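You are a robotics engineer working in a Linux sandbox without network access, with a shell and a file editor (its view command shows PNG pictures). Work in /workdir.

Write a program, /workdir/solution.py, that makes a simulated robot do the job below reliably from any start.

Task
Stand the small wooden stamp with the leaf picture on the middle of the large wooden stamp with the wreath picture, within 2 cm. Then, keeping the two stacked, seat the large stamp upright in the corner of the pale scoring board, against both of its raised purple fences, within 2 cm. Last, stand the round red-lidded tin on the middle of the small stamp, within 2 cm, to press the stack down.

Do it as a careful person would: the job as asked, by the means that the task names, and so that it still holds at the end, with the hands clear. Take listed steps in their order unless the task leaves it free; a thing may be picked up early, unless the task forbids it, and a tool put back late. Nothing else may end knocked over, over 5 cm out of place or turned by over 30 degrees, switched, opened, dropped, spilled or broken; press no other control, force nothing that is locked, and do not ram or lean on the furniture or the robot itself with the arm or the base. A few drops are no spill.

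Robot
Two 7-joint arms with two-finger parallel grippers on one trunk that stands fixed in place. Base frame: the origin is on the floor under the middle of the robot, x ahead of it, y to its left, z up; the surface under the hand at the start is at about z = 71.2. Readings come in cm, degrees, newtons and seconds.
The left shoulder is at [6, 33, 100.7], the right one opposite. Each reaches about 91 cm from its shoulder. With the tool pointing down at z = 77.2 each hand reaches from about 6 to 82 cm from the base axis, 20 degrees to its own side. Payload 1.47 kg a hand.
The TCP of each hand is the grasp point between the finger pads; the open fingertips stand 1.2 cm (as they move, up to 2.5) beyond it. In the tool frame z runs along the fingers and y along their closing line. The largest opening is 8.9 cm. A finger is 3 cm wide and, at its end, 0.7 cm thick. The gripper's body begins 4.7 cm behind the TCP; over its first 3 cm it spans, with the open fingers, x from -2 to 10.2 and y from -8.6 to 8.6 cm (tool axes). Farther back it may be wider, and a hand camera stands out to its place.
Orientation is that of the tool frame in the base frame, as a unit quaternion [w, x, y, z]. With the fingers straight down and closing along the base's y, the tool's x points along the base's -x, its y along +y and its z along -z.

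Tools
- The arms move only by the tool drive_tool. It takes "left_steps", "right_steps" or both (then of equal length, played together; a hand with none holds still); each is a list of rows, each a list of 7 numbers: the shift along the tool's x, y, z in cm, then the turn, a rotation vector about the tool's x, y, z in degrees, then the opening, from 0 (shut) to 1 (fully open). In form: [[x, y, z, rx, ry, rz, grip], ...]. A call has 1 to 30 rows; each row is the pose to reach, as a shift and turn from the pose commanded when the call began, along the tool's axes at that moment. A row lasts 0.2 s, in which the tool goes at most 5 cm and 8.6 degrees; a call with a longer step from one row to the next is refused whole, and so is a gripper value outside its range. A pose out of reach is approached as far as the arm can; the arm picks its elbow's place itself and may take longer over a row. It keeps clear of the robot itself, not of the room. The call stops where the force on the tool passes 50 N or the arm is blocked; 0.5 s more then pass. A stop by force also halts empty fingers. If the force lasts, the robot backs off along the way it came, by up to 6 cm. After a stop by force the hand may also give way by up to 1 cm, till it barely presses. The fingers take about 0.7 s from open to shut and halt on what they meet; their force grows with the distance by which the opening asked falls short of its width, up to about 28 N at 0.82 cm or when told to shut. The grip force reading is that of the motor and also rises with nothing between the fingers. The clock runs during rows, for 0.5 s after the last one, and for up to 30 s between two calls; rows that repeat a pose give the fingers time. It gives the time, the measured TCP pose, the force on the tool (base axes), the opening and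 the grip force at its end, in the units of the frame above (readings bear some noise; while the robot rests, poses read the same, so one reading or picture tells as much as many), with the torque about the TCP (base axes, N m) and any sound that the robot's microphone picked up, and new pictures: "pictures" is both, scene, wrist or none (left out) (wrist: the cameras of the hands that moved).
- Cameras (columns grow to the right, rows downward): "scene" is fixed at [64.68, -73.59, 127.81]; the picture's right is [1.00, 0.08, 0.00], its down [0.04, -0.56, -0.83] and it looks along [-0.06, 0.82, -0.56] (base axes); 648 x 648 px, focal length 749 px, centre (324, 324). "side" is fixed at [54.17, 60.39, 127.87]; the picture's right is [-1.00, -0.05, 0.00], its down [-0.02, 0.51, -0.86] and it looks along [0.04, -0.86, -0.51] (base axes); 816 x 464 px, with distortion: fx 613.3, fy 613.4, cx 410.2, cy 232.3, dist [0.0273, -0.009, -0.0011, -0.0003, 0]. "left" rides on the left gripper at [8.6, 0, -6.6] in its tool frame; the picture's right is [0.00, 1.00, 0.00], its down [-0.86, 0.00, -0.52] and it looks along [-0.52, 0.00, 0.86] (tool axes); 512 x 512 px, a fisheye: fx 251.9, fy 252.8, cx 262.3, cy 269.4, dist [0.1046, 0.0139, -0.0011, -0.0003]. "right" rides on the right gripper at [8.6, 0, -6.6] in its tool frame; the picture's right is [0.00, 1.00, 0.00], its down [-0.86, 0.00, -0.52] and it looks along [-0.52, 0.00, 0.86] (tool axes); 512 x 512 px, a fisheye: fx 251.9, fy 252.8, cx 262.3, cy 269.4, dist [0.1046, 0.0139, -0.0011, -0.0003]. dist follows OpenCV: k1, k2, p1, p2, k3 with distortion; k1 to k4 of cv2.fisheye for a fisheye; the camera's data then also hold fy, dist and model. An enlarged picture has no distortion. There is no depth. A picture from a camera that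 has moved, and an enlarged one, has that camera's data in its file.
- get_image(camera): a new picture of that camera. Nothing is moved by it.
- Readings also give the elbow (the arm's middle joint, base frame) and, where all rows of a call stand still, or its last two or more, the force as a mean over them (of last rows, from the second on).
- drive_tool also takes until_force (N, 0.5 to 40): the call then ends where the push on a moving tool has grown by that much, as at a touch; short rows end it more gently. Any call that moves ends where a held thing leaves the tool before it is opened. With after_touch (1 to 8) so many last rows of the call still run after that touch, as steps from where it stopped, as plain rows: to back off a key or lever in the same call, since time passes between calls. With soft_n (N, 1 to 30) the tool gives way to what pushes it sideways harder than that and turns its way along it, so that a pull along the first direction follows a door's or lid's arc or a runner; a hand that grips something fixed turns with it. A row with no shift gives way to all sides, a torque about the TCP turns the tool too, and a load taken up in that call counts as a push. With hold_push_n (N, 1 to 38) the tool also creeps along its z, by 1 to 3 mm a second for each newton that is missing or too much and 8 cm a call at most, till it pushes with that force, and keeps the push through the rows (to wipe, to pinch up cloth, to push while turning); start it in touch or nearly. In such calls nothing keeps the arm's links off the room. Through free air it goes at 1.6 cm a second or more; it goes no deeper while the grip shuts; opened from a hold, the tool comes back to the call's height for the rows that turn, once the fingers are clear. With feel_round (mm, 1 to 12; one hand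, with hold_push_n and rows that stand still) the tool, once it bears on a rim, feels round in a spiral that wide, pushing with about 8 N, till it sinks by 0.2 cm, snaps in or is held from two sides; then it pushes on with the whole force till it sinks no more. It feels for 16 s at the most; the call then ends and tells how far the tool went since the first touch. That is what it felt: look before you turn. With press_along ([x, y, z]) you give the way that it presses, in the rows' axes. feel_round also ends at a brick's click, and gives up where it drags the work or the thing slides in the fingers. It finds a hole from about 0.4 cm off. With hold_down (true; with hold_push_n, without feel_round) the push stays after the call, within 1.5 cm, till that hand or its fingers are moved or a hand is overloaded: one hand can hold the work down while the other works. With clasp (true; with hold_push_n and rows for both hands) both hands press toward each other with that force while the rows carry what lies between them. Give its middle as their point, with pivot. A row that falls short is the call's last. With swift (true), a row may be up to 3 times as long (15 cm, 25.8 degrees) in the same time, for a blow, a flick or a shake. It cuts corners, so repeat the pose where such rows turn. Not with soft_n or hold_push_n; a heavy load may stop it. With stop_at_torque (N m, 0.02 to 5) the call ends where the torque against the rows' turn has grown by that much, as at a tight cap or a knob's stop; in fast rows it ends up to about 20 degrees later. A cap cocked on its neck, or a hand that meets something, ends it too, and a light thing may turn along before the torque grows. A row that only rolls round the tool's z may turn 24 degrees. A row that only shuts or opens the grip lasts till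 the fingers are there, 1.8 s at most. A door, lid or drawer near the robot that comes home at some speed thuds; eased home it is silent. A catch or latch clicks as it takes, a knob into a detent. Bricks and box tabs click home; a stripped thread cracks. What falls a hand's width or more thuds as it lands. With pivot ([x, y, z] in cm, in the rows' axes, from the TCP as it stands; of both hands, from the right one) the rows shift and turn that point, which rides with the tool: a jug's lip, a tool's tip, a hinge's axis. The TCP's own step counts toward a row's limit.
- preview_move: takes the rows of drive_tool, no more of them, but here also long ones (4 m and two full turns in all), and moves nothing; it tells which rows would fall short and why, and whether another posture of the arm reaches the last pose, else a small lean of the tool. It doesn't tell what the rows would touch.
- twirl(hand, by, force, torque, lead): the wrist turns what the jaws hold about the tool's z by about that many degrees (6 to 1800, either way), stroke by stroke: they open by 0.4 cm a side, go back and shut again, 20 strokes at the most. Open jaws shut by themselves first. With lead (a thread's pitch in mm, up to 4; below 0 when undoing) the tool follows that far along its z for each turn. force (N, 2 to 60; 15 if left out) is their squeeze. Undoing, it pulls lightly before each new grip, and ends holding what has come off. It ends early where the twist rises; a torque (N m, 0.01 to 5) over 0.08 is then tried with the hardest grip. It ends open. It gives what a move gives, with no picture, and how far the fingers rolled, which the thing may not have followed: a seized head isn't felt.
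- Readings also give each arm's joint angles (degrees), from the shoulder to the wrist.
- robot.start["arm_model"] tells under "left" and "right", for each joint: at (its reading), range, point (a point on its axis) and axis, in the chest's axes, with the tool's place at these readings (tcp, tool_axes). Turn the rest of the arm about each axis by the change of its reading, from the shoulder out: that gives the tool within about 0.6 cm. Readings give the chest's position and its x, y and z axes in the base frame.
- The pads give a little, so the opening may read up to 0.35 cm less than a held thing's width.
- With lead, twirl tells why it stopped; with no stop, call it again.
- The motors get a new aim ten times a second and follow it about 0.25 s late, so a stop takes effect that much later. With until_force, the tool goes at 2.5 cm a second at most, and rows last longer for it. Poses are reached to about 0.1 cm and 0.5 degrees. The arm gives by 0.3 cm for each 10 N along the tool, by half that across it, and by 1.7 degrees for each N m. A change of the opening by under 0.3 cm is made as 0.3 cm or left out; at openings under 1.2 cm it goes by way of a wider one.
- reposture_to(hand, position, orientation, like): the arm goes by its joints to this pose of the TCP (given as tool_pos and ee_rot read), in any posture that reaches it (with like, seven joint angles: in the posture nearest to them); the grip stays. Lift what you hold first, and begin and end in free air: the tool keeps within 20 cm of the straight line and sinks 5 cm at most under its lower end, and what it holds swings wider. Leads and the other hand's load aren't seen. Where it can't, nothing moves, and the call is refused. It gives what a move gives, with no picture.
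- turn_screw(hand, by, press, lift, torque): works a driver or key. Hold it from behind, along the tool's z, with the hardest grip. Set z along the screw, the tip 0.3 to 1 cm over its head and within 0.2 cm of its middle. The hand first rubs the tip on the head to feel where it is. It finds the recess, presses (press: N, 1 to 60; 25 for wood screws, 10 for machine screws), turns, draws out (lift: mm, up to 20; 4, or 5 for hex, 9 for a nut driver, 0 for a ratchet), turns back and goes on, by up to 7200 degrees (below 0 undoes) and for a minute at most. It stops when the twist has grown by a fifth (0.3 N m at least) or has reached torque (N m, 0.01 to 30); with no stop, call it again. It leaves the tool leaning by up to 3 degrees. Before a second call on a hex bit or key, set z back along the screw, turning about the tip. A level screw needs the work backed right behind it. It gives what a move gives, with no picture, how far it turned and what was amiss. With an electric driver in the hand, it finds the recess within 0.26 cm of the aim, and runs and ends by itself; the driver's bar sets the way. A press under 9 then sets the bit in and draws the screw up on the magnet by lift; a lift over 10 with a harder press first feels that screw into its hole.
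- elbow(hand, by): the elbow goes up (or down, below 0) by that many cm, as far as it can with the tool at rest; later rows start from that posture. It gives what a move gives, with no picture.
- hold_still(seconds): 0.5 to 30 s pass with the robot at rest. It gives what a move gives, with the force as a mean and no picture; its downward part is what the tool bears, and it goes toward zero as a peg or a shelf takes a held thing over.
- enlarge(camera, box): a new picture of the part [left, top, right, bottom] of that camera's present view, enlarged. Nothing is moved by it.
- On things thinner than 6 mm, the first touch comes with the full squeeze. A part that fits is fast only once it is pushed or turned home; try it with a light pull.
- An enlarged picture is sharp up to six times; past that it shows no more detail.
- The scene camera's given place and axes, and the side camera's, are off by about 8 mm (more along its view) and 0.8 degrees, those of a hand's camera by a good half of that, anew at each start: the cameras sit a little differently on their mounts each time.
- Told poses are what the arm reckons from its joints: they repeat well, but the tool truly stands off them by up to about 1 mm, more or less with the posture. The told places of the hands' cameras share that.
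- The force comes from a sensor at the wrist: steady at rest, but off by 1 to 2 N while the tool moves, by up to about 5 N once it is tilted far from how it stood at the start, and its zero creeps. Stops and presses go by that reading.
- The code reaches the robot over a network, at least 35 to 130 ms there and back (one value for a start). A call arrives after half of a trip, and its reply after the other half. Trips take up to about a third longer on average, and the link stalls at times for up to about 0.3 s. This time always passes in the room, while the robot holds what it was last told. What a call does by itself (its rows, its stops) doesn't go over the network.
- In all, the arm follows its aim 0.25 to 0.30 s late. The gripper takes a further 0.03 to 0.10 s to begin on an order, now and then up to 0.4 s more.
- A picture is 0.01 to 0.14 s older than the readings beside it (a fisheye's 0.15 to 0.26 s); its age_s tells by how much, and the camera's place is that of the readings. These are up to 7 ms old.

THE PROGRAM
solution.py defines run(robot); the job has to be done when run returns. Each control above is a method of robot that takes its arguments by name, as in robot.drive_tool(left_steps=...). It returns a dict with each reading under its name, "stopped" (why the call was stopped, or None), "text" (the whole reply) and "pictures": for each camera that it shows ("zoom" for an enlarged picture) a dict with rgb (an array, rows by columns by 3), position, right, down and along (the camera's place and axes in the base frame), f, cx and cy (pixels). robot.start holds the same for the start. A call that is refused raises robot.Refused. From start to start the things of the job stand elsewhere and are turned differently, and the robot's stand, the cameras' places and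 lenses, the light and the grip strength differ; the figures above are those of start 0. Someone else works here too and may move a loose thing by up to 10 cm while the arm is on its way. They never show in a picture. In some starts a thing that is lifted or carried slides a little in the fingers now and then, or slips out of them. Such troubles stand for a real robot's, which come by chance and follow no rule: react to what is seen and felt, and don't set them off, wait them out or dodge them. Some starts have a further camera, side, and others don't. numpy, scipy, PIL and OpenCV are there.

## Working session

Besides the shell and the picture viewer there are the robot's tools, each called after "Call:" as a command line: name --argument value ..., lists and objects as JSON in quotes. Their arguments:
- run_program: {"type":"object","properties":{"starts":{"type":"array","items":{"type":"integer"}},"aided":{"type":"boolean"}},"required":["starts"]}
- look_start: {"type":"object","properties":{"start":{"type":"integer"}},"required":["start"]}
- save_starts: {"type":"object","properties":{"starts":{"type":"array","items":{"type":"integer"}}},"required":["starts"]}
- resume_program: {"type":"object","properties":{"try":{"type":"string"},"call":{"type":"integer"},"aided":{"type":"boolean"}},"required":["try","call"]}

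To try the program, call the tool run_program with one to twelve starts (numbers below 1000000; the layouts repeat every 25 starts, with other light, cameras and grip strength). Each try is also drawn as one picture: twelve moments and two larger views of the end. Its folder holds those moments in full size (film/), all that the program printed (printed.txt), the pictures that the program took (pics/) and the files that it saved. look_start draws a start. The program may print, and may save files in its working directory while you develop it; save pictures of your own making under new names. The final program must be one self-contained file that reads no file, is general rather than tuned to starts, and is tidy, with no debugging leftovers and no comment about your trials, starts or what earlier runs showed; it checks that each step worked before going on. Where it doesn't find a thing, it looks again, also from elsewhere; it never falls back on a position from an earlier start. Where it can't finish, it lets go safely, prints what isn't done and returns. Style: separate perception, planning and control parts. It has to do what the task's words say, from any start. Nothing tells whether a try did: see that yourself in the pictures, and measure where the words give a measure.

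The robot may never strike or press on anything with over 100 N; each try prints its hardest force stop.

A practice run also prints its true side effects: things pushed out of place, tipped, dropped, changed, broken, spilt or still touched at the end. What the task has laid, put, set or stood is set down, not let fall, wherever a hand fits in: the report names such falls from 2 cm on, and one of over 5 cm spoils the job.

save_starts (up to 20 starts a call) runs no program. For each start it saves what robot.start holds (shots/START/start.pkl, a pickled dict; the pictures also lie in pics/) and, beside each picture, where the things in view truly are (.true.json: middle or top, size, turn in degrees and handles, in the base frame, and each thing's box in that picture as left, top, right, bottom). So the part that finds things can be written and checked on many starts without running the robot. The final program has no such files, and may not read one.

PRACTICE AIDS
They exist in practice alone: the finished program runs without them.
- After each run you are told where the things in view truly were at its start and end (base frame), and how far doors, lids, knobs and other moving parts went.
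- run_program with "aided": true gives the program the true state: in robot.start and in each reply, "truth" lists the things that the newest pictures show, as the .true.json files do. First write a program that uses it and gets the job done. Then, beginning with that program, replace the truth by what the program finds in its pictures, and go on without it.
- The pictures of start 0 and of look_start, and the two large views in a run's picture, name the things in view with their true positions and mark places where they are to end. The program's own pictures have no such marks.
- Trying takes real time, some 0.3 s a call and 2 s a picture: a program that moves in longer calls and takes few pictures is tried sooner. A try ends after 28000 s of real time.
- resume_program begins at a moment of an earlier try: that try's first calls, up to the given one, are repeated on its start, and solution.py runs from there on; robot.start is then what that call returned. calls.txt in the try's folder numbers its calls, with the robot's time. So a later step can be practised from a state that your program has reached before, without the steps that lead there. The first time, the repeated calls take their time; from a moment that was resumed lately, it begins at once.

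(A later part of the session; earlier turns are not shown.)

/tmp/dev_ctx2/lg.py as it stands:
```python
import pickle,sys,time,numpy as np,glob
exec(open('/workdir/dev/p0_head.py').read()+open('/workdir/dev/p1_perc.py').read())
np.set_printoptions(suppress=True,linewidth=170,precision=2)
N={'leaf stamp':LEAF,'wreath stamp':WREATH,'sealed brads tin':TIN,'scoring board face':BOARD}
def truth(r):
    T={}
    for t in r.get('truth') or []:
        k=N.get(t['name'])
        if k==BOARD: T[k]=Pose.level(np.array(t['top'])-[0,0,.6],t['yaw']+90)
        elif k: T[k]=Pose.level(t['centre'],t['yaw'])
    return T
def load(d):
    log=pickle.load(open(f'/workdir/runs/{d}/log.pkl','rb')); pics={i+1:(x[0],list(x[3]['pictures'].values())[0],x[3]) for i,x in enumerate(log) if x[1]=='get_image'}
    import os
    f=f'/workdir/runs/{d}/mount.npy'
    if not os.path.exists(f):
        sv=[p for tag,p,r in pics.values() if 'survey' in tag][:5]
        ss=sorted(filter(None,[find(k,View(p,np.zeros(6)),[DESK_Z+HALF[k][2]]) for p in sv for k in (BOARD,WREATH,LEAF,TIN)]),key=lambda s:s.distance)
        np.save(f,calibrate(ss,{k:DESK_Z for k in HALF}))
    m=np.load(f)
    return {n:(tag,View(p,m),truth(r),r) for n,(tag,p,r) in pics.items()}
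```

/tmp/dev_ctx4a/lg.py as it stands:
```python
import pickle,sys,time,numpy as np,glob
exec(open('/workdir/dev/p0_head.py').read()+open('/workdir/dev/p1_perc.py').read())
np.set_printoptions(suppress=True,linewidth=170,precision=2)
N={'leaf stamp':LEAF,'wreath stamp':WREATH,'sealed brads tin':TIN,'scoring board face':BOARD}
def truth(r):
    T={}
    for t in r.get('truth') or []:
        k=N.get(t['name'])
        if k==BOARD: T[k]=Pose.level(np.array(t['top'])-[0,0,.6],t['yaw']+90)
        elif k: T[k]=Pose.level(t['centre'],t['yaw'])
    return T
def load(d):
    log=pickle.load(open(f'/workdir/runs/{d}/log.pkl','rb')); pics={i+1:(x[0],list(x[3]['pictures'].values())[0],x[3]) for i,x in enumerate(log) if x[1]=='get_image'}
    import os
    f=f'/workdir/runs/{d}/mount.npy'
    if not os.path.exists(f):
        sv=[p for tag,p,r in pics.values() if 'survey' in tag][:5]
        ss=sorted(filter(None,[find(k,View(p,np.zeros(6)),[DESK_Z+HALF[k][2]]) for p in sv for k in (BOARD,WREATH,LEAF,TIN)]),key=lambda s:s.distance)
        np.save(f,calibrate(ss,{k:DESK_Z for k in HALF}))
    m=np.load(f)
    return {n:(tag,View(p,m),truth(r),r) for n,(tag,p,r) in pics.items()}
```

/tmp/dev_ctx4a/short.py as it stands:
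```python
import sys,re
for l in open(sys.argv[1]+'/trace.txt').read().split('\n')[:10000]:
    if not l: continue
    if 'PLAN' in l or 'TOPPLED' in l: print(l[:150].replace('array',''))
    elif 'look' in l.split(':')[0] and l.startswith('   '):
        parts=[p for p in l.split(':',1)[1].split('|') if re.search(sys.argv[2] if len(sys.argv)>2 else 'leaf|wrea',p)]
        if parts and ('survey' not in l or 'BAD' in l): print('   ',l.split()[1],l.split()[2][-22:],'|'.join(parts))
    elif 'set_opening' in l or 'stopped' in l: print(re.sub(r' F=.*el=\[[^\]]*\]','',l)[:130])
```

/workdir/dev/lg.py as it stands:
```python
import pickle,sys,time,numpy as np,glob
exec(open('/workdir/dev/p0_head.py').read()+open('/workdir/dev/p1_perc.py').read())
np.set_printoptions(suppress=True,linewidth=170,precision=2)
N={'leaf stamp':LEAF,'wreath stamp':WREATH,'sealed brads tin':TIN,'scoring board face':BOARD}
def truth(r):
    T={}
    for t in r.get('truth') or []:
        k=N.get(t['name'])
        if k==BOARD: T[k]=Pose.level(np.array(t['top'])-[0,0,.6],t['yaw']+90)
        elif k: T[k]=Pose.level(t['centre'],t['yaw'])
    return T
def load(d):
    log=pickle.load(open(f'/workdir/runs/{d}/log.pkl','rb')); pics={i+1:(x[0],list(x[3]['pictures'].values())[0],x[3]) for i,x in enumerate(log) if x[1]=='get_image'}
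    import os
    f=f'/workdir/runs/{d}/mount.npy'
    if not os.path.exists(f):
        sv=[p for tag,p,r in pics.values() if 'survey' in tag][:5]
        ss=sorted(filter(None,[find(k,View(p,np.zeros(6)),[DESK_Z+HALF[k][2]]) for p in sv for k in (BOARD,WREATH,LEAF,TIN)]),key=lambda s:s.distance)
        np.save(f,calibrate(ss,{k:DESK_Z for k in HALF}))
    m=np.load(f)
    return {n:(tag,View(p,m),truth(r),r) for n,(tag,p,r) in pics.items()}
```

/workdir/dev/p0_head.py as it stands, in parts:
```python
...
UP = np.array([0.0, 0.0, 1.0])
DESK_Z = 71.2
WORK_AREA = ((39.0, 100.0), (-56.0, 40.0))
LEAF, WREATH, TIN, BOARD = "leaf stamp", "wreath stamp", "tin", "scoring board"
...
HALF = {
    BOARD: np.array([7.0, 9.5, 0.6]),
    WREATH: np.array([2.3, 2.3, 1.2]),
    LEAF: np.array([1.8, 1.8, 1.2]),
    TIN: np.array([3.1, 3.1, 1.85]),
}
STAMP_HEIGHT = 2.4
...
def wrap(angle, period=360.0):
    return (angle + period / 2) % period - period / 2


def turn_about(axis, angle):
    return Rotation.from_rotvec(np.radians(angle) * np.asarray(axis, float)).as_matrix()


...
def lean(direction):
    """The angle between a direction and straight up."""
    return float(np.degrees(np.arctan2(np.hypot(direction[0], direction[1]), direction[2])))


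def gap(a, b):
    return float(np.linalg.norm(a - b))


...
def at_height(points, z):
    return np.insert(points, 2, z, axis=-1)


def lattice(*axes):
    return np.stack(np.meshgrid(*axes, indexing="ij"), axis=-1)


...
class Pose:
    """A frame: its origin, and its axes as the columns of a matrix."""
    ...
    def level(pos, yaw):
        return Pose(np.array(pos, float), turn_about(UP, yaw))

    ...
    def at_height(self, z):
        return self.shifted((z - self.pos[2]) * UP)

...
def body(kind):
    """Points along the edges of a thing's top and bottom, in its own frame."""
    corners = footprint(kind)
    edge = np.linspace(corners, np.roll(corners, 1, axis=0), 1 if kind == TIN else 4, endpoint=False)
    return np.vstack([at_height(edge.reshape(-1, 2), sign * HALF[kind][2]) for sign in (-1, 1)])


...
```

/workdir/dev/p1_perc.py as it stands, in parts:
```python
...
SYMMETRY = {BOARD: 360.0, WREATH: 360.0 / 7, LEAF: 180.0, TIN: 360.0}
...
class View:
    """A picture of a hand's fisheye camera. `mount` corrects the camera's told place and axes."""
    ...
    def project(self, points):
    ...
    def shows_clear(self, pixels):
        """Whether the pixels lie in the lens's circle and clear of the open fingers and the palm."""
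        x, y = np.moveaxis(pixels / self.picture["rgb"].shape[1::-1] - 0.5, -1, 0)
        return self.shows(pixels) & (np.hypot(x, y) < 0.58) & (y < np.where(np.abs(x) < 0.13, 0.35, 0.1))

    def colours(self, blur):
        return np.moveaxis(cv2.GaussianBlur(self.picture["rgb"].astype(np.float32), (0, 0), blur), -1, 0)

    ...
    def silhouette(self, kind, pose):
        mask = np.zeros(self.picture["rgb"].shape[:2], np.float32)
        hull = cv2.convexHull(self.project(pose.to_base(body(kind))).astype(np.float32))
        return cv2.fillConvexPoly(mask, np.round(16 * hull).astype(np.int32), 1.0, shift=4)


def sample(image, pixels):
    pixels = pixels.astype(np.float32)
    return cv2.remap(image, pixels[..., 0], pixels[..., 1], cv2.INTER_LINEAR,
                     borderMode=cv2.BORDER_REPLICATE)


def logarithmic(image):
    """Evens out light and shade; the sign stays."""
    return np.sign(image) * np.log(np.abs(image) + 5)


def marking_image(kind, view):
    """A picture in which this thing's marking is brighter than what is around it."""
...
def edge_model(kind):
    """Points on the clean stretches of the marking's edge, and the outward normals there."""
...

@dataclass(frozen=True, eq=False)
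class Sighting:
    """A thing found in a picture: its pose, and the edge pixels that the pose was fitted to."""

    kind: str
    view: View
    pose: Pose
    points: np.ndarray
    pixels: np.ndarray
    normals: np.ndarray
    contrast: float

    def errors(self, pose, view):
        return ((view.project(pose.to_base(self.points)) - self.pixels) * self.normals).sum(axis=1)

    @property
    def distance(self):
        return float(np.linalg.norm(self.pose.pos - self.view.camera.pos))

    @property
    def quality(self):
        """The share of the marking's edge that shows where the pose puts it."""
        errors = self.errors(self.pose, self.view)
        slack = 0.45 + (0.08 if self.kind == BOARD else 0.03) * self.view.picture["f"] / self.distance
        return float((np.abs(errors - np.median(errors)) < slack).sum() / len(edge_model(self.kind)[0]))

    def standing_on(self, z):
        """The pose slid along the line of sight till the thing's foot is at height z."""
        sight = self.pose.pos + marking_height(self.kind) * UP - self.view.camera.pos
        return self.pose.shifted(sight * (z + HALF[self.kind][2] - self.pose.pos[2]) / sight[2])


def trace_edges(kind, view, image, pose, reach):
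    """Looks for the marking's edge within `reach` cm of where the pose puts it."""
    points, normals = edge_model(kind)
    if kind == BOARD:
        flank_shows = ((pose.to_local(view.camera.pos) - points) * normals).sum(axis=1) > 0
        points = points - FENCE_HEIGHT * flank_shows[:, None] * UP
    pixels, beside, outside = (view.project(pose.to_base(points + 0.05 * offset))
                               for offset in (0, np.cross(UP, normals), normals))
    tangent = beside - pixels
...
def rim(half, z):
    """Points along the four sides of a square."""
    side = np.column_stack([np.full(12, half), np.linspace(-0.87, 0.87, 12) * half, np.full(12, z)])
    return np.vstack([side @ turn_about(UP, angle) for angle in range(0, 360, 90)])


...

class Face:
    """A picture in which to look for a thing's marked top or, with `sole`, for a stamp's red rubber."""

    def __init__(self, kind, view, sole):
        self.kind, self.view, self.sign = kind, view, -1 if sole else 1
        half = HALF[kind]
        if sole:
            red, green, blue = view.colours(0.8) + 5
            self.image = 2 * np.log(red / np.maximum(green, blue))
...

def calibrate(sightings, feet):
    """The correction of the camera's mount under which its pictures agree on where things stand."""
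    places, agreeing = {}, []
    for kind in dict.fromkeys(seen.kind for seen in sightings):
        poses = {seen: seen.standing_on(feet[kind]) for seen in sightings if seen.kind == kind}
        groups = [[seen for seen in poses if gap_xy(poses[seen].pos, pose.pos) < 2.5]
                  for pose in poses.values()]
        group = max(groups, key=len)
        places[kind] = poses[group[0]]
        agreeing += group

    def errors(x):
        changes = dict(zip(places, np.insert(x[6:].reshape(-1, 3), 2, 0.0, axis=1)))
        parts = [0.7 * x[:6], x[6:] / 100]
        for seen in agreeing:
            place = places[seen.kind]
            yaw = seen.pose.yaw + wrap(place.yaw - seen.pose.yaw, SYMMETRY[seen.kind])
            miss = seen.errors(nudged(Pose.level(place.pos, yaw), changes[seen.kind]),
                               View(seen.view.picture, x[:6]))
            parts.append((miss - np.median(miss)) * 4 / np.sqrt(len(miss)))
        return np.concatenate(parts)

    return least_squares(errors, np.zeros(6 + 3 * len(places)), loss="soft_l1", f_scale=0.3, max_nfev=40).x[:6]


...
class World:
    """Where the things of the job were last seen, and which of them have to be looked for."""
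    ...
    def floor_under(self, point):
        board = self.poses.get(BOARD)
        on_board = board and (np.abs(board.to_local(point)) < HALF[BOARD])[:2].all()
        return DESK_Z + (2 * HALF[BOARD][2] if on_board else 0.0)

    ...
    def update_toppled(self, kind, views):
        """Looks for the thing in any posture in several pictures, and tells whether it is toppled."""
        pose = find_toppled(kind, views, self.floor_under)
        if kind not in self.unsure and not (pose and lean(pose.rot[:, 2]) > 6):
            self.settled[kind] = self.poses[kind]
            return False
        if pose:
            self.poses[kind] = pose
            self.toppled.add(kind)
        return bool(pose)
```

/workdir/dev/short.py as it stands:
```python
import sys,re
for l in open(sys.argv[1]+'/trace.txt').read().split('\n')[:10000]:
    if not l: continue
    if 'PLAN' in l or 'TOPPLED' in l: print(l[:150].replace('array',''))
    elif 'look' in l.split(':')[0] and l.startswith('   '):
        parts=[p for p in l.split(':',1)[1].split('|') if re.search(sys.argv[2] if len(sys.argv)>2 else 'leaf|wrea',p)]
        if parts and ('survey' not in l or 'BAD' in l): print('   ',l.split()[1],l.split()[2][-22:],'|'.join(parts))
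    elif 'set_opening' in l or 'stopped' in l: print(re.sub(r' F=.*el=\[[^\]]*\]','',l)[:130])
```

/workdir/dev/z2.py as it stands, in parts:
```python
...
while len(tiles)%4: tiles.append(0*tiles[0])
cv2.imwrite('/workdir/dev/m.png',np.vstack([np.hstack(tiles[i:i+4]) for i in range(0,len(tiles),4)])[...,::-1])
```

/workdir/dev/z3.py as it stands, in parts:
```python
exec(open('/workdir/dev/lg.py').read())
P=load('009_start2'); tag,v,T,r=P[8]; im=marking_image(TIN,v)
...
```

Call:
run_program --starts '[25,28,31,33,38,41]' --aided true

```text
start 25: the program ran to its end; ended at 1294 s after 861 calls; force stops 0; side effects: none; picture: runs/015_start25/film.png
truly, at the start (base frame, cm): leaf stamp middle [56.5, 5.8, 72.4], turned 139.0 degrees; wreath stamp middle [56.7, -4.0, 72.4], turned -141.0 degrees; scoring board face top [81.9, -5.0, 72.4], turned -90.0 degrees; sealed brads tin middle [75.5, -25.7, 73.0], turned 128.0 degrees; sealed ink pad middle [81.9, 20.0, 72.1], turned -90.0 degrees; scoring board middle [81.9, -5.0, 72.0], turned -90.0 degrees
truly, at the end (base frame, cm): leaf stamp middle [71.9, -5.9, 75.1], turned 82.0 degrees; wreath stamp middle [73.4, -5.9, 73.1], turned 180.0 degrees; scoring board face top [82.0, -5.1, 72.4], turned -90.0 degrees; sealed brads tin middle [75.5, -25.7, 73.0], turned 128.0 degrees; scoring board middle [82.0, -5.1, 72.0], turned -90.0 degrees; sealed ink pad middle [81.9, 20.0, 72.1], turned -90.0 degrees
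INJECT wreath stamp [-11.3, -6.1, 0.0]
Setback: injected drop.
Putting the leaf stamp aside.
Putting the leaf stamp aside.
Putting the leaf stamp aside.
Putting the leaf stamp aside.
Setback: the leaf stamp is not where it was.
Putting the leaf stamp aside.
Setback: stopped in row 8 (right hand): the held thing left the tool; the commanded pose is now the measured one.
Putting the leaf stamp aside.
Setback: the fingers did not take the leaf stamp.
Putting the leaf stamp aside.
Setback: stopped in row 5 (right hand): the held thing left the tool; the commanded pose is now the measured one.
Setback: the leaf stamp does not sit in the hand as it should.
Setback: stopped in row 8 (right hand): the held thing left the tool; the commanded pose is now the measured one.
Putting the leaf stamp aside.
Putting the leaf stamp aside.
Setback: the fingers met something on their way around the leaf stamp.
Not done: stand the leaf stamp on the wreath stamp; seat the stack in the corner of the scoring board; stand the tin on the leaf stamp.

start 28: the program ran to its end; ended at 673 s after 420 calls; force stops 0; side effects: none; picture: runs/015_start28/film.png
truly, at the start (base frame, cm): leaf stamp middle [65.4, 3.2, 72.4], turned 2.0 degrees; wreath stamp middle [60.7, -5.4, 72.4], turned -116.0 degrees; scoring board face top [75.0, -12.7, 72.4], turned -90.0 degrees; sealed brads tin middle [44.5, -14.8, 73.0], turned -79.0 degrees; scoring board middle [75.0, -12.7, 72.0], turned -90.0 degrees; thick leather planner middle [68.5, -57.5, 75.4], turned -93.0 degrees; sealed ink pad middle [75.0, 12.3, 72.1], turned -90.0 degrees; thin leather planner middle [67.0, -58.0, 72.5], turned -91.0 degrees
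truly, at the end (base frame, cm): leaf stamp middle [78.7, -6.8, 76.1], turned 180.0 degrees; wreath stamp middle [78.8, -6.8, 73.7], turned 180.0 degrees; scoring board face top [75.4, -12.5, 72.4], turned -90.0 degrees; sealed brads tin middle [78.9, -6.9, 79.1], turned -85.0 degrees; scoring board middle [75.4, -12.5, 72.0], turned -90.0 degrees; sealed ink pad middle [75.0, 12.3, 72.1], turned -90.0 degrees; middle desk unit top drawer middle [58.4, 40.5, 60.3], slid to 0.0 (shut 0.0, open 31.3)
truly, parts that move: middle desk unit top drawer slides from 0 (shut) to 313 (open) mm: 0 at the start, 0 to 0 on the way, 0 at the end; middle desk unit second drawer slides from 0 (shut) to 313 (open) mm: 0 at the start, 0 to 0 on the way, 0 at the end
INJECT leaf stamp [2.0, 2.0, 0.0]
Setback: injected drop.
Putting the leaf stamp aside.
INJECT wreath stamp [-10.1, -6.3, 0.0]
Setback: injected drop.
Putting the leaf stamp aside.
Putting the leaf stamp aside.
Putting the leaf stamp aside.
Putting the leaf stamp aside.
Putting the wreath stamp aside.
All three steps are done.

start 31: the program ran to its end; ended at 461 s after 290 calls; force stops 0; side effects: none; picture: runs/015_start31/film.png
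truly, at the start (base frame, cm): leaf stamp middle [57.5, 10.5, 72.4], turned -142.0 degrees; wreath stamp middle [55.3, -0.7, 72.4], turned -133.0 degrees; scoring board face top [69.8, -5.0, 72.4], turned -90.0 degrees; sealed brads tin middle [61.8, -27.0, 73.0], turned -82.0 degrees; sealed ink pad middle [69.8, 20.0, 72.1], turned -90.0 degrees; scoring board middle [69.8, -5.0, 72.0], turned -90.0 degrees
truly, at the end (base frame, cm): leaf stamp middle [73.5, 0.7, 76.1], turned -91.0 degrees; wreath stamp middle [73.5, 0.8, 73.7], turned 180.0 degrees; scoring board face top [70.1, -4.9, 72.4], turned -90.0 degrees; sealed brads tin middle [73.5, 0.6, 79.1], turned -90.0 degrees; scoring board middle [70.1, -4.9, 72.0], turned -90.0 degrees; sealed ink pad middle [69.8, 20.0, 72.1], turned -90.0 degrees; middle desk unit top drawer middle [58.4, 45.5, 60.3], slid to 0.0 (shut 0.0, open 31.3)
truly, parts that move: middle desk unit top drawer slides from 0 (shut) to 313 (open) mm: 0 at the start, 0 to 0 on the way, 0 at the end; middle desk unit second drawer slides from 0 (shut) to 313 (open) mm: 0 at the start, 0 to 0 on the way, 0 at the end
INJECT wreath stamp [-10.1, -5.3, 0.0]
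Setback: injected drop.
INJECT wreath stamp [-11.4, 0.9, 0.0]
Setback: injected drop.
Putting the leaf stamp aside.
Putting the wreath stamp aside.
Setback: stopped in row 14 (right hand): the held thing left the tool; the commanded pose is now the measured one.
Setback: stopped in row 5 (right hand): the held thing left the tool; the commanded pose is now the measured one.
Setback: stopped in row 5 (right hand): the held thing left the tool; the commanded pose is now the measured one.
All three steps are done.

start 33: the program ran to its end; ended at 467 s after 312 calls; force stops 0; side effects: tin g was dropped, not set down; picture: runs/015_start33/film.png
truly, at the start (base frame, cm): leaf stamp middle [61.7, 4.2, 72.4], turned -156.0 degrees; wreath stamp middle [58.6, -10.3, 72.4], turned 29.0 degrees; scoring board face top [70.0, -10.0, 72.4], turned -90.0 degrees; sealed brads tin middle [48.1, -21.8, 73.0], turned -65.0 degrees; scoring board middle [70.0, -10.0, 72.0], turned -90.0 degrees; sealed ink pad middle [70.0, 15.0, 72.1], turned -90.0 degrees; thick leather planner middle [68.5, -57.5, 75.4], turned -93.0 degrees
truly, at the end (base frame, cm): leaf stamp middle [81.7, 5.1, 72.4], turned 12.0 degrees; wreath stamp middle [73.7, -4.1, 73.7], turned -1.0 degrees; scoring board face top [70.4, -9.8, 72.4], turned -90.0 degrees; sealed brads tin middle [69.8, -7.7, 75.6], turned -55.0 degrees; scoring board middle [70.4, -9.8, 72.0], turned -90.0 degrees; sealed ink pad middle [70.0, 15.0, 72.1], turned -90.0 degrees; middle desk unit top drawer middle [58.4, 40.5, 60.3], slid to 0.0 (shut 0.0, open 31.3)
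truly, parts that move: middle desk unit top drawer slides from 0 (shut) to 313 (open) mm: 0 at the start, 0 to 0 on the way, 0 at the end; middle desk unit second drawer slides from 0 (shut) to 313 (open) mm: 0 at the start, 0 to 0 on the way, 0 at the end
INJECT wreath stamp [-11.1, 0.5, 0.0]
Setback: injected drop.
Putting the leaf stamp aside.
Putting the wreath stamp aside.
Setback: the leaf stamp is not where it was.
INJECT tin [-3.0, -2.8, 0.0]
Setback: injected drop.
Stopping: the tin can't be found.
Not done: stand the leaf stamp on the wreath stamp; stand the tin on the leaf stamp.

start 38: the program ran to its end; ended at 428 s after 262 calls; force stops 0; side effects: none; picture: runs/015_start38/film.png
truly, at the start (base frame, cm): leaf stamp middle [53.4, 1.5, 72.4], turned 31.0 degrees; wreath stamp middle [63.5, -2.5, 72.4], turned -167.0 degrees; scoring board face top [75.0, -9.0, 72.4], turned -90.0 degrees; sealed brads tin middle [48.5, -24.4, 73.0], turned 44.0 degrees; sealed ink pad middle [75.0, 16.0, 72.1], turned -90.0 degrees
truly, at the end (base frame, cm): leaf stamp middle [78.8, -3.0, 76.1], turned 180.0 degrees; wreath stamp middle [78.7, -3.0, 73.7], turned 180.0 degrees; scoring board face top [75.4, -8.7, 72.4], turned -90.0 degrees; sealed brads tin middle [78.8, -2.9, 79.1], turned 60.0 degrees; scoring board middle [75.4, -8.7, 72.0], turned -90.0 degrees; sealed ink pad middle [75.0, 16.0, 72.1], turned -90.0 degrees; middle desk unit top drawer middle [58.4, 45.5, 60.3], slid to 0.0 (shut 0.0, open 31.3)
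truly, parts that move: middle desk unit top drawer slides from 0 (shut) to 313 (open) mm: 0 at the start, 0 to 0 on the way, 0 at the end
Setback: stopped in row 5 (right hand): the held thing left the tool; the commanded pose is now the measured one.
Setback: stopped in row 7 (right hand): the held thing left the tool; the commanded pose is now the measured one.
Putting the leaf stamp aside.
Putting the leaf stamp aside.
All three steps are done.

start 41: the program ran to its end; ended at 446 s after 275 calls; force stops 0; side effects: none; picture: runs/015_start41/film.png
truly, at the start (base frame, cm): leaf stamp middle [67.1, 7.2, 72.4], turned -102.0 degrees; wreath stamp middle [56.1, -2.1, 72.4], turned -4.0 degrees; scoring board face top [75.0, -11.8, 72.4], turned -90.0 degrees; sealed brads tin middle [80.3, -26.6, 73.0], turned -173.0 degrees; thick leather planner middle [68.5, -52.5, 75.4], turned -93.0 degrees; thin leather planner middle [67.0, -53.0, 72.5], turned -91.0 degrees; scoring board middle [75.0, -11.8, 72.0], turned -90.0 degrees; sealed ink pad middle [75.0, 13.2, 72.1], turned -90.0 degrees
truly, at the end (base frame, cm): leaf stamp middle [78.6, -5.9, 76.1], turned -90.0 degrees; wreath stamp middle [78.6, -5.9, 73.7], turned 0.0 degrees; scoring board face top [75.3, -11.6, 72.4], turned -90.0 degrees; sealed brads tin middle [78.7, -5.8, 79.1], turned -157.0 degrees; scoring board middle [75.3, -11.6, 72.0], turned -90.0 degrees; sealed ink pad middle [75.0, 13.2, 72.1], turned -90.0 degrees; felt pen middle [111.2, -4.2, 101.3], turned 140.0 degrees; felt pen middle [111.1, -2.8, 101.7], turned -41.0 degrees; felt pen middle [111.2, 0.3, 101.7], turned 122.0 degrees; felt pen middle [111.2, 1.8, 101.7], turned -52.0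 degrees; felt pen middle [112.6, -2.8, 101.4], turned 21.0 degrees; felt pen middle [112.6, -0.5, 101.4], turned -23.0 degrees; jute pouch middle [113.5, -1.1, 102.4], turned -90.0 degrees; felt pen middle [112.8, 2.5, 101.1], turned -117.0 degrees; middle desk unit top drawer middle [58.4, 45.5, 60.3], slid to 0.0 (shut 0.0, open 31.3); jute pouch middle [113.5, -20.8, 102.0], turned -90.0 degrees
truly, parts that move: middle desk unit top drawer slides from 0 (shut) to 313 (open) mm: 0 at the start, 0 to 0 on the way, 0 at the end
Setback: the fingers did not take the leaf stamp.
INJECT leaf stamp [2.0, 2.3, 0.0]
Setback: injected drop.
INJECT wreath stamp [-12.3, -2.9, 0.0]
Setback: injected drop.
Putting the leaf stamp aside.
Putting the wreath stamp aside.
All three steps are done.
```

```bash
cd /workdir; for d in runs/015_start*; do echo $d; grep "TOPPLED" $d/trace.txt | sed 's/array//; s/ stamp//; s/TOPPLED//; s/  */ /g' | cut -c1-110 | head -14; done
```

```text
runs/015_start25
 73 7 leaf ([67.7, -3.2, 73.0], -123, 92) truth (([68. , -3.3, 73. ]), 64.0, 90)
 114 7 wreath None truth (([73.8, -5.5, 73.2]), -180.0, 26)
 155 7 leaf None truth (([66.8, -3.6, 73. ]), 67.0, 90)
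 170 5 leaf ([66.6, -3.7, 73.1], -122, 87) truth (([66.8, -3.6, 73. ]), 67.0, 90)
 194 7 leaf ([66.6, -3.4, 73.1], -111, 94) truth (([66.8, -3.6, 73. ]), 67.0, 90)
 255 7 leaf ([71.4, -5.3, 75.1], -99, 10) truth (([71.7, -5.3, 75. ]), 88.0, 22)
 318 7 leaf ([70.7, -4.7, 74.9], 68, 3) truth (([71.2, -4.7, 74.8]), 77.0, 23)
 339 7 wreath None truth (([73.4, -5.6, 73.1]), 178.0, 23)
 378 7 leaf ([70.7, -4.6, 74.9], 69, 3) truth (([71.2, -4.7, 74.8]), 77.0, 23)
 409 7 leaf ([70.7, -4.7, 74.8], 158, 0) truth (([71.2, -4.7, 74.8]), 77.0, 23)
 450 7 leaf ([72.8, -5.9, 75.4], -90, 24) truth (([72.9, -6. , 75.5]), -2.0, 23)
 510 7 leaf ([67.6, -6.9, 72.4], 93, 0) truth (([67.8, -6.9, 72.4]), 4.0, 0)
 554 7 leaf ([72.3, -10.4, 75.8], 21, 56) truth (([66.2, -3.3, 73. ]), -37.0, 90)
 591 7 leaf ([66.0, -3.2, 73.1], -130, 93) truth (([66.2, -3.3, 73. ]), -37.0, 90)
runs/015_start28
 59 7 leaf None truth (([64.1, 4.8, 73. ]), 136.0, 90)
 74 5 leaf None truth (([64.1, 4.8, 73. ]), 136.0, 90)
 102 7 leaf ([64.2, 4.9, 73.1], -136, 98) truth (([64.1, 4.8, 73. ]), 136.0, 90)
 178 7 leaf ([56.3, -12.9, 72.4], 3, 180) truth (([ 56.1, -13. , 72.4]), 3.0, 180)
 219 7 leaf ([58.9, -19.0, 73.1], 105, 93) truth (([ 58.8, -19.1, 73. ]), -75.0, 90)
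 262 7 leaf ([59.3, -19.0, 73.1], 105, 94) truth (([ 59.1, -19. , 73. ]), -75.0, 90)
 305 7 leaf ([59.4, -18.9, 73.1], 104, 93) truth (([ 59.2, -19. , 73. ]), -76.0, 90)
 345 7 wreath ([67.2, -13.4, 73.3], -93, 27) truth (([ 67.1, -13.4, 73.3]), 180.0, 29)
runs/015_start31
 77 7 leaf ([62.8, -5.0, 76.0], 87, 0) truth (([62.8, -5.1, 76. ]), 179.0, 0)
 122 7 leaf ([54.5, 2.0, 73.0], -75, 92) truth (([54.5, 2.1, 73. ]), -74.0, 90)
 160 7 wreath ([61.4, 2.0, 73.4], -67, 29) truth (([61.5, 2. , 73.4]), -152.0, 30)
 199 7 wreath ([57.4, -7.3, 72.4], 57, 0) truth (([57.5, -7.3, 72.4]), -145.0, 0)
runs/015_start33
 76 7 leaf ([56.6, -7.1, 73.1], -67, 94) truth (([56.5, -7. , 73. ]), -162.0, 90)
 114 7 wreath ([61.8, -3.9, 73.4], -85, 29) truth (([61.6, -3.8, 73.3]), 7.0, 32)
 158 7 leaf ([58.2, -2.9, 72.4], 126, 0) truth (([58.1, -2.7, 72.4]), -142.0, 0)
 234 7 tin None truth (([69.8, -7.7, 75.6]), -55.0, 33)
 249 5 tin None truth (([69.8, -7.7, 75.6]), -55.0, 33)
 273 7 tin None truth (([69.8, -7.7, 75.6]), -55.0, 33)
 288 5 tin None truth (([69.8, -7.7, 75.6]), -55.0, 33)
 312 7 tin None truth (([69.8, -7.7, 75.6]), -55.0, 33)
runs/015_start38
 72 7 leaf ([64.8, -3.2, 74.8], 6, 0) truth (([64.7, -3.1, 74.8]), 6.0, 0)
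 127 7 leaf ([66.0, -11.2, 72.4], -6, 180) truth None
 165 7 leaf ([59.1, -12.9, 73.1], -69, 94) truth (([ 59.1, -12.8, 73. ]), -160.0, 90)
 203 7 wreath ([64.2, -3.9, 72.4], 60, 0) truth (([64.1, -3.8, 72.4]), -169.0, 0)
runs/015_start41
 57 7 leaf ([61.4, 3.1, 72.4], 75, 0) truth (([61.5, 2.9, 72.4]), -102.0, 0)
 96 7 leaf ([62.6, -1.6, 72.4], 164, 0) truth (([62.6, -1.7, 72.4]), -106.0, 0)
 159 7 leaf ([58.3, -7.5, 73.1], -129, 93) truth (([58.3, -7.6, 73. ]), -130.0, 90)
 200 7 wreath ([66.0, -7.9, 73.1], -111, 20) truth (([66. , -8.1, 73.1]), -19.0, 23)
```

```bash
cd /workdir; cat > dev/ds.py <<'E'
# collect the toppled-search cases into one small pickle
exec(open('/workdir/dev/lg.py').read())
import re,os
cases=pickle.load(open('/tmp/cases.pkl','rb')) if os.path.exists('/tmp/cases.pkl') else []
for d in sys.argv[1:]:
    d=os.path.basename(d); P=load(d); log=pickle.load(open(f'/workdir/runs/{d}/log.pkl','rb')); last=None
    for l in open(f'/workdir/runs/{d}/trace.txt'):
        m=re.match(r'\s+TOPPLED (\d+) (\d+) (leaf stamp|wreath stamp|tin)',l)
        if m:
            n,c,k=int(m[1]),int(m[2]),m[3]; ns=[i for i in sorted(P) if i<=n][-c:]
            T={}
            for i in ns:
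                for t in P[i][3]['truth']:
                    if t['name'] in N: T[N[t['name']]]=t
            if k not in T: continue
            key=(k,c,tuple(np.round(T[k]['centre'])),T[k]['tilt']//5)
            if key==last: continue
            last=key
            B=[P[i][2][BOARD] for i in sorted(P) if i<=n and BOARD in P[i][2]][-1]
            cases.append(dict(name=f'{d}:{n}',kind=k,views=[(P[i][1].picture,np.load(f'/workdir/runs/{d}/mount.npy')) for i in ns],truth=T,board=(B.pos,B.yaw)))
pickle.dump(cases,open('/tmp/cases.pkl','wb')); print(len(cases))
E
rm -f /tmp/cases.pkl; python dev/ds.py runs/015_start*; cat > dev/dv.py <<'E'
exec(open('/workdir/dev/lg.py').read())
C={c['name']:c for c in pickle.load(open('/tmp/cases.pkl','rb'))}; rows=[]
for n in sys.argv[1:]:
    c=C[n]; p=np.array(c['truth'][c['kind']]['centre']); t=[]
    for pic,m in c['views']:
        v=View(pic,m); q=v.project(p).astype(int); im=cv2.copyMakeBorder(pic['rgb'],300,300,300,300,0)[q[1]+255:q[1]+345,q[0]+255:q[0]+345]
        im=cv2.resize(im,None,fx=2,fy=2,interpolation=cv2.INTER_CUBIC); cv2.putText(im,f"{q[0]},{q[1]} {int(v.shows_clear(q*1.0))}",(2,12),0,.4,(0,255,0)); t.append(im)
    rows.append(np.hstack(t+[0*t[0]]*(7-len(t))))
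cv2.imwrite('/workdir/dev/m.png',np.vstack(rows)[...,::-1])
E
python dev/dv.py 015_start25:155 015_start28:59 015_start33:234 015_start25:318; python dev/short.py runs/015_start28 xxx | sed -n '/TOPPLED 219/,/TOPPLED 345/p'
```

```text
40
   TOPPLED 219 7 leaf stamp ([58.9, -19.0, 73.1], 105, 93) truth (([ 58.8, -19.1,  73. ]), -75.0, 90)
   PLAN leaf right 25>30 h 15>15 to [58.5, -19.1, 74.8]
224 put_aside>pick_up>set_opening t=356.4 r p=[58.59, -19.1, 74.86] o=3.59 g=22.8 
227 put_aside>leave_on_free_spot>set_down>feel t=363.7 r p=[58.55, -19.14, 74.92] o=3.59 g=22.6 stopped in row 20 (right hand): th
228 put_aside>let_go>set_opening t=365.4 r p=[58.55, -19.14, 74.92] o=5.4 g=0.0 
   TOPPLED 262 7 leaf stamp ([59.3, -19.0, 73.1], 105, 94) truth (([ 59.1, -19. ,  73. ]), -75.0, 90)
   PLAN leaf right 20>30 h 15>15 to [58.5, -19.1, 74.8]
267 put_aside>pick_up>set_opening t=413.2 r p=[58.98, -19.02, 74.83] o=3.59 g=22.4 
270 put_aside>leave_on_free_spot>set_down>feel t=421.1 r p=[58.48, -19.13, 74.92] o=3.59 g=22.4 stopped in row 21 (right hand): th
271 put_aside>let_go>set_opening t=422.5 r p=[58.48, -19.13, 74.92] o=5.4 g=0.1 
   TOPPLED 305 7 leaf stamp ([59.4, -18.9, 73.1], 104, 93) truth (([ 59.2, -19. ,  73. ]), -76.0, 90)
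   PLAN leaf right -15>60 h 14>15 to [57.5, -19.4, 74.5]
313 put_aside>pick_up>set_opening t=478.1 r p=[60.52, -18.7, 74.95] o=3.59 g=22.5 
316 put_aside>leave_on_free_spot>set_down>feel t=490.4 r p=[57.54, -19.39, 74.6] o=3.59 g=22.5 stopped in row 22 (right hand): the
317 put_aside>let_go>set_opening t=491.9 r p=[57.54, -19.39, 74.6] o=5.4 g=0.1 
   TOPPLED 345 7 wreath stamp ([67.2, -13.4, 73.3], -93, 27) truth (([ 67.1, -13.4,  73.3]), 180.0, 29)
```

View /workdir/dev/m.png

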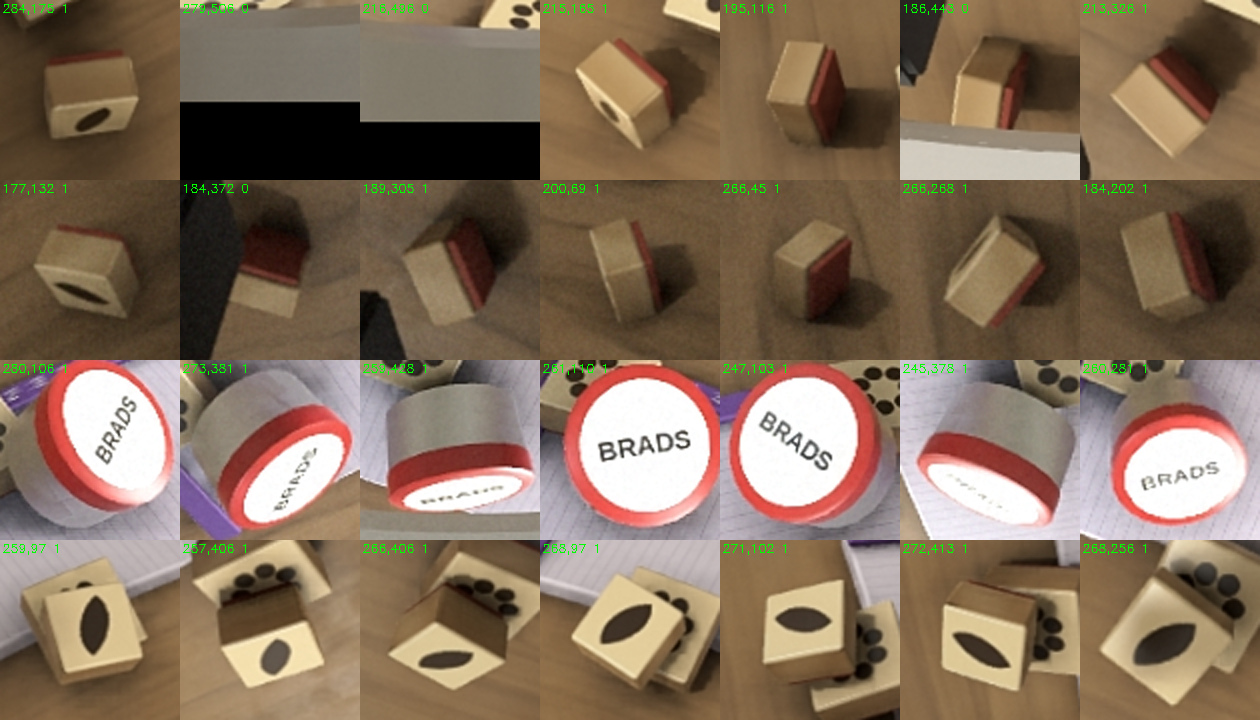

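```bash
cd /workdir/dev; python - <<'E'
s=open('p1_perc.py').read()
a=s.index('class Face:'); b=s.index('def calibrate(')
new='''@dataclass(frozen=True, eq=False)
class Face:
    """A face of a thing, and pairs of points on it of which the first is the brighter in the image."""

    view: View
    image: np.ndarray
    normal: np.ndarray
    probes: np.ndarray
    least_facing: float

    def agreement(self, places, turns):
        """For many poses: above zero where the face shows as it should, zero where it can't show."""
        sight = self.view.camera.pos - places
        facing = (turns @ self.normal * sight).sum(axis=1) / np.linalg.norm(sight, axis=1)
        weight = np.clip(2 * (facing - self.least_facing), 0, 1)
        shown = weight > 0
        if shown.any():
            pixels = self.view.project(places[shown, None] + self.probes @ turns[shown].transpose(0, 2, 1))
            values = sample(self.image, pixels)
            inside, outside = np.split(values, 2, axis=1)
            match = (inside - outside).mean(axis=1) / 2 / np.sqrt(values.var(axis=1) + 0.15 ** 2)
            weight[shown] *= self.view.shows_clear(pixels).all(axis=1) * np.maximum(match - 0.6, -0.1)
        return weight


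def blobs(view, image, size):
    """Points on the lines of sight to the few bright blobs of this size that stand out most."""
    cell = 0.15
    spots = at_height(lattice(*(np.arange(low, high, cell) for low, high in WORK_AREA)), DESK_Z + 2.4)
    pixels = view.project(spots)
    peaks = cv2.morphologyEx(sample(image, pixels), cv2.MORPH_TOPHAT, np.ones((int(size / cell),) * 2))
    peaks = cv2.GaussianBlur(peaks, (0, 0), 0.3 * size / cell)
    found = ((peaks == ndimage.maximum_filter(peaks, 11)) & view.shows_clear(pixels)
             & (np.linalg.norm(spots - view.camera.pos, axis=-1) < 40))
    return spots[found][np.argsort(-peaks[found])[:6]]


def faces_in(kind, view):
    """The marked top and, of a stamp, the red rubber's sole and flanks; each with blobs that may be it."""
    half, _, height = HALF[kind]
    red, green, blue = view.colours(0.8) + 5
    redness = 2 * np.log(red / np.maximum(green, blue))
    marked = cv2.GaussianBlur(logarithmic(marking_image(kind, view)), (0, 0), 0.8)
    points, normals = (part[1::3] for part in edge_model(kind))
    top = Face(view, marked, UP, np.vstack([points - 0.2 * normals, points + 0.2 * normals]), 0.15)
    if kind == TIN:
        return [(top, blobs(view, redness, 8.0))]
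    sole = Face(view, redness, -UP, np.vstack([rim(half + step, -height)[1::3] for step in (-0.4, 0.1)]), 0.15)
    strips = np.stack([rim(half - 0.1, 0.15 - height), rim(half, 0.7 - height)]).reshape(2, 4, -1, 3)
    flanks = [Face(view, redness, turn_about(UP, 90 * k)[:, 0], np.vstack(strips[:, k]), 0.65) for k in range(4)]
    reds = blobs(view, redness, 1.8 * half)
    return [(top, blobs(view, marked, 1.2 * half)), (sole, reds), *zip(flanks, ([], reds, [], []))]


def find_toppled(kind, views, floor_under):
    """The pose of a thing that may lean, lie on its side or be upside down; or None."""
    faces = [pair for view in views for pair in faces_in(kind, view)]

    def resting(states):
        """States are x, y, the height of the foot, and the yaw, pitch and roll."""
        turns = Rotation.from_euler("ZXZ", states[:, 3:], degrees=True).as_matrix()
        return at_height(states[:, :2], states[:, 2] + (turns[:, 2] @ body(kind).T).max(axis=1)), turns

    def best(states):
        poses = resting(states)
        scores = sum(face.agreement(*poses) for face, _ in faces)
        return scores.max(), states[scores.argmax()]

    trials = []
    for face, spots in faces:
        rolls = range(0, int(SYMMETRY[kind]), 45 if kind == LEAF else 13) if face.normal[2] > 0 and kind != TIN else [0]
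        for spot in spots:
            feet, sight = floor_under(spot) + STAMP_HEIGHT * np.arange(2), spot - face.view.camera.pos
            states = lattice([spot[0]], [spot[1]], feet, range(0, 360, 15), range(0, 181, 18), rolls).reshape(-1, 6)
            places, turns = resting(states)
            offset = places + turns @ np.split(face.probes, 2)[0].mean(axis=0) - spot
            states[:, :2] += (offset[:, 2:] / sight[2] * sight - offset)[:, :2]
            trials.append(best(states[np.argsort(-face.agreement(*resting(states)))[:60]]))
    scatter = np.random.default_rng(0)
    for count, scale in ((12, 1.0), (12, 0.7), (6, 0.7), (6, 0.4), (3, 0.4), (3, 0.2), (3, 0.2)):
        steps = scale * scatter.normal(size=(400, 6)) * [0.3, 0.3, 0.3, 8, 8, 8] * (np.arange(400) > 0)[:, None]
        trials = [best(state + steps) for _, state in sorted(trials, key=lambda trial: -trial[0])[:count]]
    score, state = max(trials, key=lambda trial: trial[0], default=(0.0, None))
    global DBG; DBG = score, state
    if score < 0.2:
        return None
    places, turns = resting(state[None])
    return Pose(places[0], turns[0])


'''
open('p1_perc.py','w').write(s[:a]+new+s[b:])
E
cat > tt.py <<'E'
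exec(open('/workdir/dev/lg.py').read())
C=pickle.load(open('/tmp/cases.pkl','rb')); part=int(sys.argv[1]); only=sys.argv[2:]
for i,c in enumerate(C):
    if i%2!=part or (only and c['name'][4:] not in only): continue
    w=World(); w.poses[BOARD]=Pose.level(*c['board']); k=c['kind']; t=c['truth'][k]; t0=time.time()
    P=find_toppled(k,[View(*v) for v in c['views']],w.floor_under)
    if P:
        e=gap(P.pos,np.array(t['centre'])); L=lean(P.rot[:,2]); bad=e>.45 or abs(L-t['tilt'])>6
        y=f"{wrap(P.yaw-t['yaw'],90):.0f}" if t['tilt']<45 and k!=TIN else ''
    print(c['name'][4:],len(c['views']),k[:4],'tilt',t['tilt'],f"s={DBG[0]:.2f}",f"e={e:.2f} lean={L:.0f} y={y}"+(' BAD' if bad else '') if P else 'NONE',f"{time.time()-t0:.0f}s",flush=True)
E
cd ..; (OMP_NUM_THREADS=1 python dev/tt.py 0 > /tmp/o0 & OMP_NUM_THREADS=1 python dev/tt.py 1 >/tmp/o1; wait); sort -k5 -n /tmp/o0 /tmp/o1
```

```text
start25:510 7 leaf tilt 0 s=2.05 e=0.17 lean=1 y=-2 3s
start25:652 7 leaf tilt 0 s=2.02 e=0.09 lean=0 y=0 3s
start31:199 7 wrea tilt 0 s=1.88 e=0.11 lean=2 y=23 3s
start31:77 7 leaf tilt 0 s=2.04 e=0.10 lean=1 y=-1 3s
start33:158 7 leaf tilt 0 s=2.02 e=0.24 lean=1 y=-2 3s
start38:203 7 wrea tilt 0 s=1.83 e=0.06 lean=2 y=12 3s
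start38:72 7 leaf tilt 0 s=1.86 e=0.10 lean=1 y=-1 3s
start41:57 7 leaf tilt 0 s=2.05 e=0.22 lean=1 y=-3 3s
start41:96 7 leaf tilt 0 s=1.94 e=0.19 lean=5 y=-0 3s
start25:255 7 leaf tilt 22 s=1.95 e=0.19 lean=21 y=-3 3s
start25:691 7 leaf tilt 22 s=1.82 e=0.34 lean=14 y=-3 BAD 3s
start25:766 7 leaf tilt 22 s=1.99 e=0.36 lean=15 y=-1 BAD 3s
start25:318 7 leaf tilt 23 s=2.03 e=0.22 lean=20 y=-5 3s
start25:339 7 wrea tilt 23 s=0.86 e=13.40 lean=129 y=3 BAD 3s
start25:378 7 leaf tilt 23 s=1.51 e=0.16 lean=24 y=-1 3s
start25:450 7 leaf tilt 23 s=1.50 e=0.22 lean=19 y=-2 3s
start41:200 7 wrea tilt 23 s=1.42 e=0.05 lean=24 y=-13 3s
start25:114 7 wrea tilt 26 s=0.82 e=14.60 lean=132 y=-1 BAD 3s
start28:345 7 wrea tilt 29 s=0.68 e=13.39 lean=122 y=1 BAD 3s
start31:160 7 wrea tilt 30 s=0.82 e=14.10 lean=116 y=-30 BAD 3s
start33:114 7 wrea tilt 32 s=0.74 e=17.21 lean=123 y=-12 BAD 3s
start33:234 7 tin tilt 33 s=0.00 NONE 1s
start33:249 5 tin tilt 33 s=0.00 NONE 1s
start33:273 7 tin tilt 33 s=0.00 NONE 1s
start33:288 5 tin tilt 33 s=0.00 NONE 1s
start33:312 7 tin tilt 33 s=0.00 NONE 1s
start25:155 7 leaf tilt 90 s=0.81 e=20.83 lean=135 y= BAD 3s
start25:170 5 leaf tilt 90 s=0.64 e=20.14 lean=117 y= BAD 2s
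start25:194 7 leaf tilt 90 s=0.84 e=0.30 lean=95 y= 3s
start25:554 7 leaf tilt 90 s=0.90 e=23.48 lean=127 y= BAD 3s
start25:73 7 leaf tilt 90 s=0.71 e=25.94 lean=125 y= BAD 3s
start28:102 7 leaf tilt 90 s=0.82 e=12.25 lean=114 y= BAD 3s
start28:219 7 leaf tilt 90 s=0.95 e=25.14 lean=131 y= BAD 3s
start28:59 7 leaf tilt 90 s=0.77 e=22.50 lean=126 y= BAD 4s
start28:74 5 leaf tilt 90 s=0.63 e=12.39 lean=117 y= BAD 3s
start31:122 7 leaf tilt 90 s=0.66 e=25.67 lean=128 y= BAD 3s
start33:76 7 leaf tilt 90 s=0.70 e=21.74 lean=119 y= BAD 3s
start38:165 7 leaf tilt 90 s=1.15 e=0.10 lean=90 y= 3s
start41:159 7 leaf tilt 90 s=0.89 e=0.22 lean=98 y= BAD 3s
start28:178 7 leaf tilt 180 s=1.40 e=0.23 lean=179 y= 3s
```

```bash
cd /workdir/dev; python - <<'E'
def sub(f,a,b):
    s=open(f).read(); assert s.count(a)==1,(f,a,s.count(a)); open(f,'w').write(s.replace(a,b))
f='p1_perc.py'
sub(f,"np.maximum(match - 0.6, -0.1)","np.maximum(match, 0) ** 6")
sub(f,'''"""For many poses: above zero where the face shows as it should, zero where it can't show."""''','''"""For many poses: near one where the face shows as it should, else near zero."""''')
sub(f,'def faces_in(kind, view):','def faces_in(kind, view, tin):')
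sub(f,'''    redness = 2 * np.log(red / np.maximum(green, blue))
''','''    redness = 2 * np.log(red / np.maximum(green, blue))
    redness = np.maximum(redness - np.median(redness[redness > 0.3]) - RT, 0)
''')
sub(f,'''        return [(top, blobs(view, redness, 8.0))]
''','''        return [(top, [*blobs(view, redness, 8.0), *blobs(view, marked, 7.0)])]
    if tin:
        redness *= 1 - cv2.dilate(view.silhouette(TIN, tin), np.ones((9, 9)))
''')
sub(f,'def find_toppled(kind, views, floor_under):','RT = 0.5\ndef find_toppled(kind, views, floor_under, tin):')
sub(f,'faces_in(kind, view)]','faces_in(kind, view, tin)]')
sub(f,'find_toppled(kind, views, self.floor_under)','find_toppled(kind, views, self.floor_under, self.poses.get(TIN))')
sub('tt.py',"w.floor_under)","w.floor_under,Pose.level(c['truth'][TIN]['centre'],0) if TIN in c['truth'] and c['truth'][TIN]['tilt']<5 else None)")
sub('tt.py',"only=sys.argv[2:]","only=sys.argv[2:]\nimport os; exec(os.environ.get('X',''))")
E
cat > tt.sh <<'E'
cd /workdir; (OMP_NUM_THREADS=1 python dev/tt.py 0 "$@" > /tmp/o0 & OMP_NUM_THREADS=1 python dev/tt.py 1 "$@" >/tmp/o1; wait); sort -k5 -n /tmp/o0 /tmp/o1 | sed 's/^start//; s/ tilt / t/; s/lean/l/; s/ [0-9]*s$//' | paste - - 
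E
sh tt.sh
```

```text
25:510 7 leaf t0 s=4.68 e=0.11 l=2 y=-1	25:652 7 leaf t0 s=4.56 e=0.13 l=1 y=-0
31:199 7 wrea t0 s=3.89 e=0.11 l=2 y=23	31:77 7 leaf t0 s=4.61 e=0.10 l=1 y=-2
33:158 7 leaf t0 s=4.07 e=0.17 l=1 y=-1	38:203 7 wrea t0 s=3.39 e=0.06 l=2 y=12
38:72 7 leaf t0 s=3.89 e=0.12 l=2 y=-0	41:57 7 leaf t0 s=4.66 e=0.21 l=1 y=-2
41:96 7 leaf t0 s=4.17 e=0.18 l=2 y=-2	25:255 7 leaf t22 s=4.45 e=0.10 l=23 y=-0
25:691 7 leaf t22 s=3.72 e=0.29 l=14 y=-3 BAD	25:766 7 leaf t22 s=3.85 e=0.36 l=14 y=-1 BAD
25:318 7 leaf t23 s=2.72 e=0.39 l=22 y=1	25:339 7 wrea t23 s=0.08 NONE
25:378 7 leaf t23 s=3.60 e=0.23 l=22 y=-2	25:450 7 leaf t23 s=3.12 e=0.27 l=18 y=-1
41:200 7 wrea t23 s=2.32 e=0.10 l=24 y=-13	25:114 7 wrea t26 s=0.44 e=0.94 l=23 y=-5 BAD
28:345 7 wrea t29 s=2.78 e=0.15 l=30 y=-36	31:160 7 wrea t30 s=1.34 e=0.44 l=19 y=-22 BAD
33:114 7 wrea t32 s=2.24 e=0.26 l=32 y=-12	33:234 7 tin t33 s=2.00 e=0.15 l=33 y=
33:249 5 tin t33 s=1.28 e=0.24 l=33 y=	33:273 7 tin t33 s=1.83 e=0.08 l=33 y=
33:288 5 tin t33 s=1.37 e=0.30 l=35 y=	33:312 7 tin t33 s=1.75 e=0.27 l=32 y=
25:155 7 leaf t90 s=0.38 e=2.41 l=106 y= BAD	25:170 5 leaf t90 s=0.56 e=6.09 l=14 y= BAD
25:194 7 leaf t90 s=1.21 e=0.22 l=90 y=	25:554 7 leaf t90 s=0.55 e=2.85 l=71 y= BAD
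25:73 7 leaf t90 s=0.60 e=2.43 l=114 y= BAD	28:102 7 leaf t90 s=1.03 e=9.90 l=3 y= BAD
28:219 7 leaf t90 s=0.87 e=0.20 l=91 y=	28:59 7 leaf t90 s=0.82 e=10.00 l=1 y= BAD
28:74 5 leaf t90 s=0.44 e=9.97 l=2 y= BAD	31:122 7 leaf t90 s=0.78 e=0.45 l=89 y= BAD
33:76 7 leaf t90 s=0.56 e=0.18 l=89 y=	38:165 7 leaf t90 s=0.72 e=10.53 l=3 y= BAD
41:159 7 leaf t90 s=0.60 e=0.20 l=89 y=	28:178 7 leaf t180 s=0.87 e=0.39 l=180 y=
```

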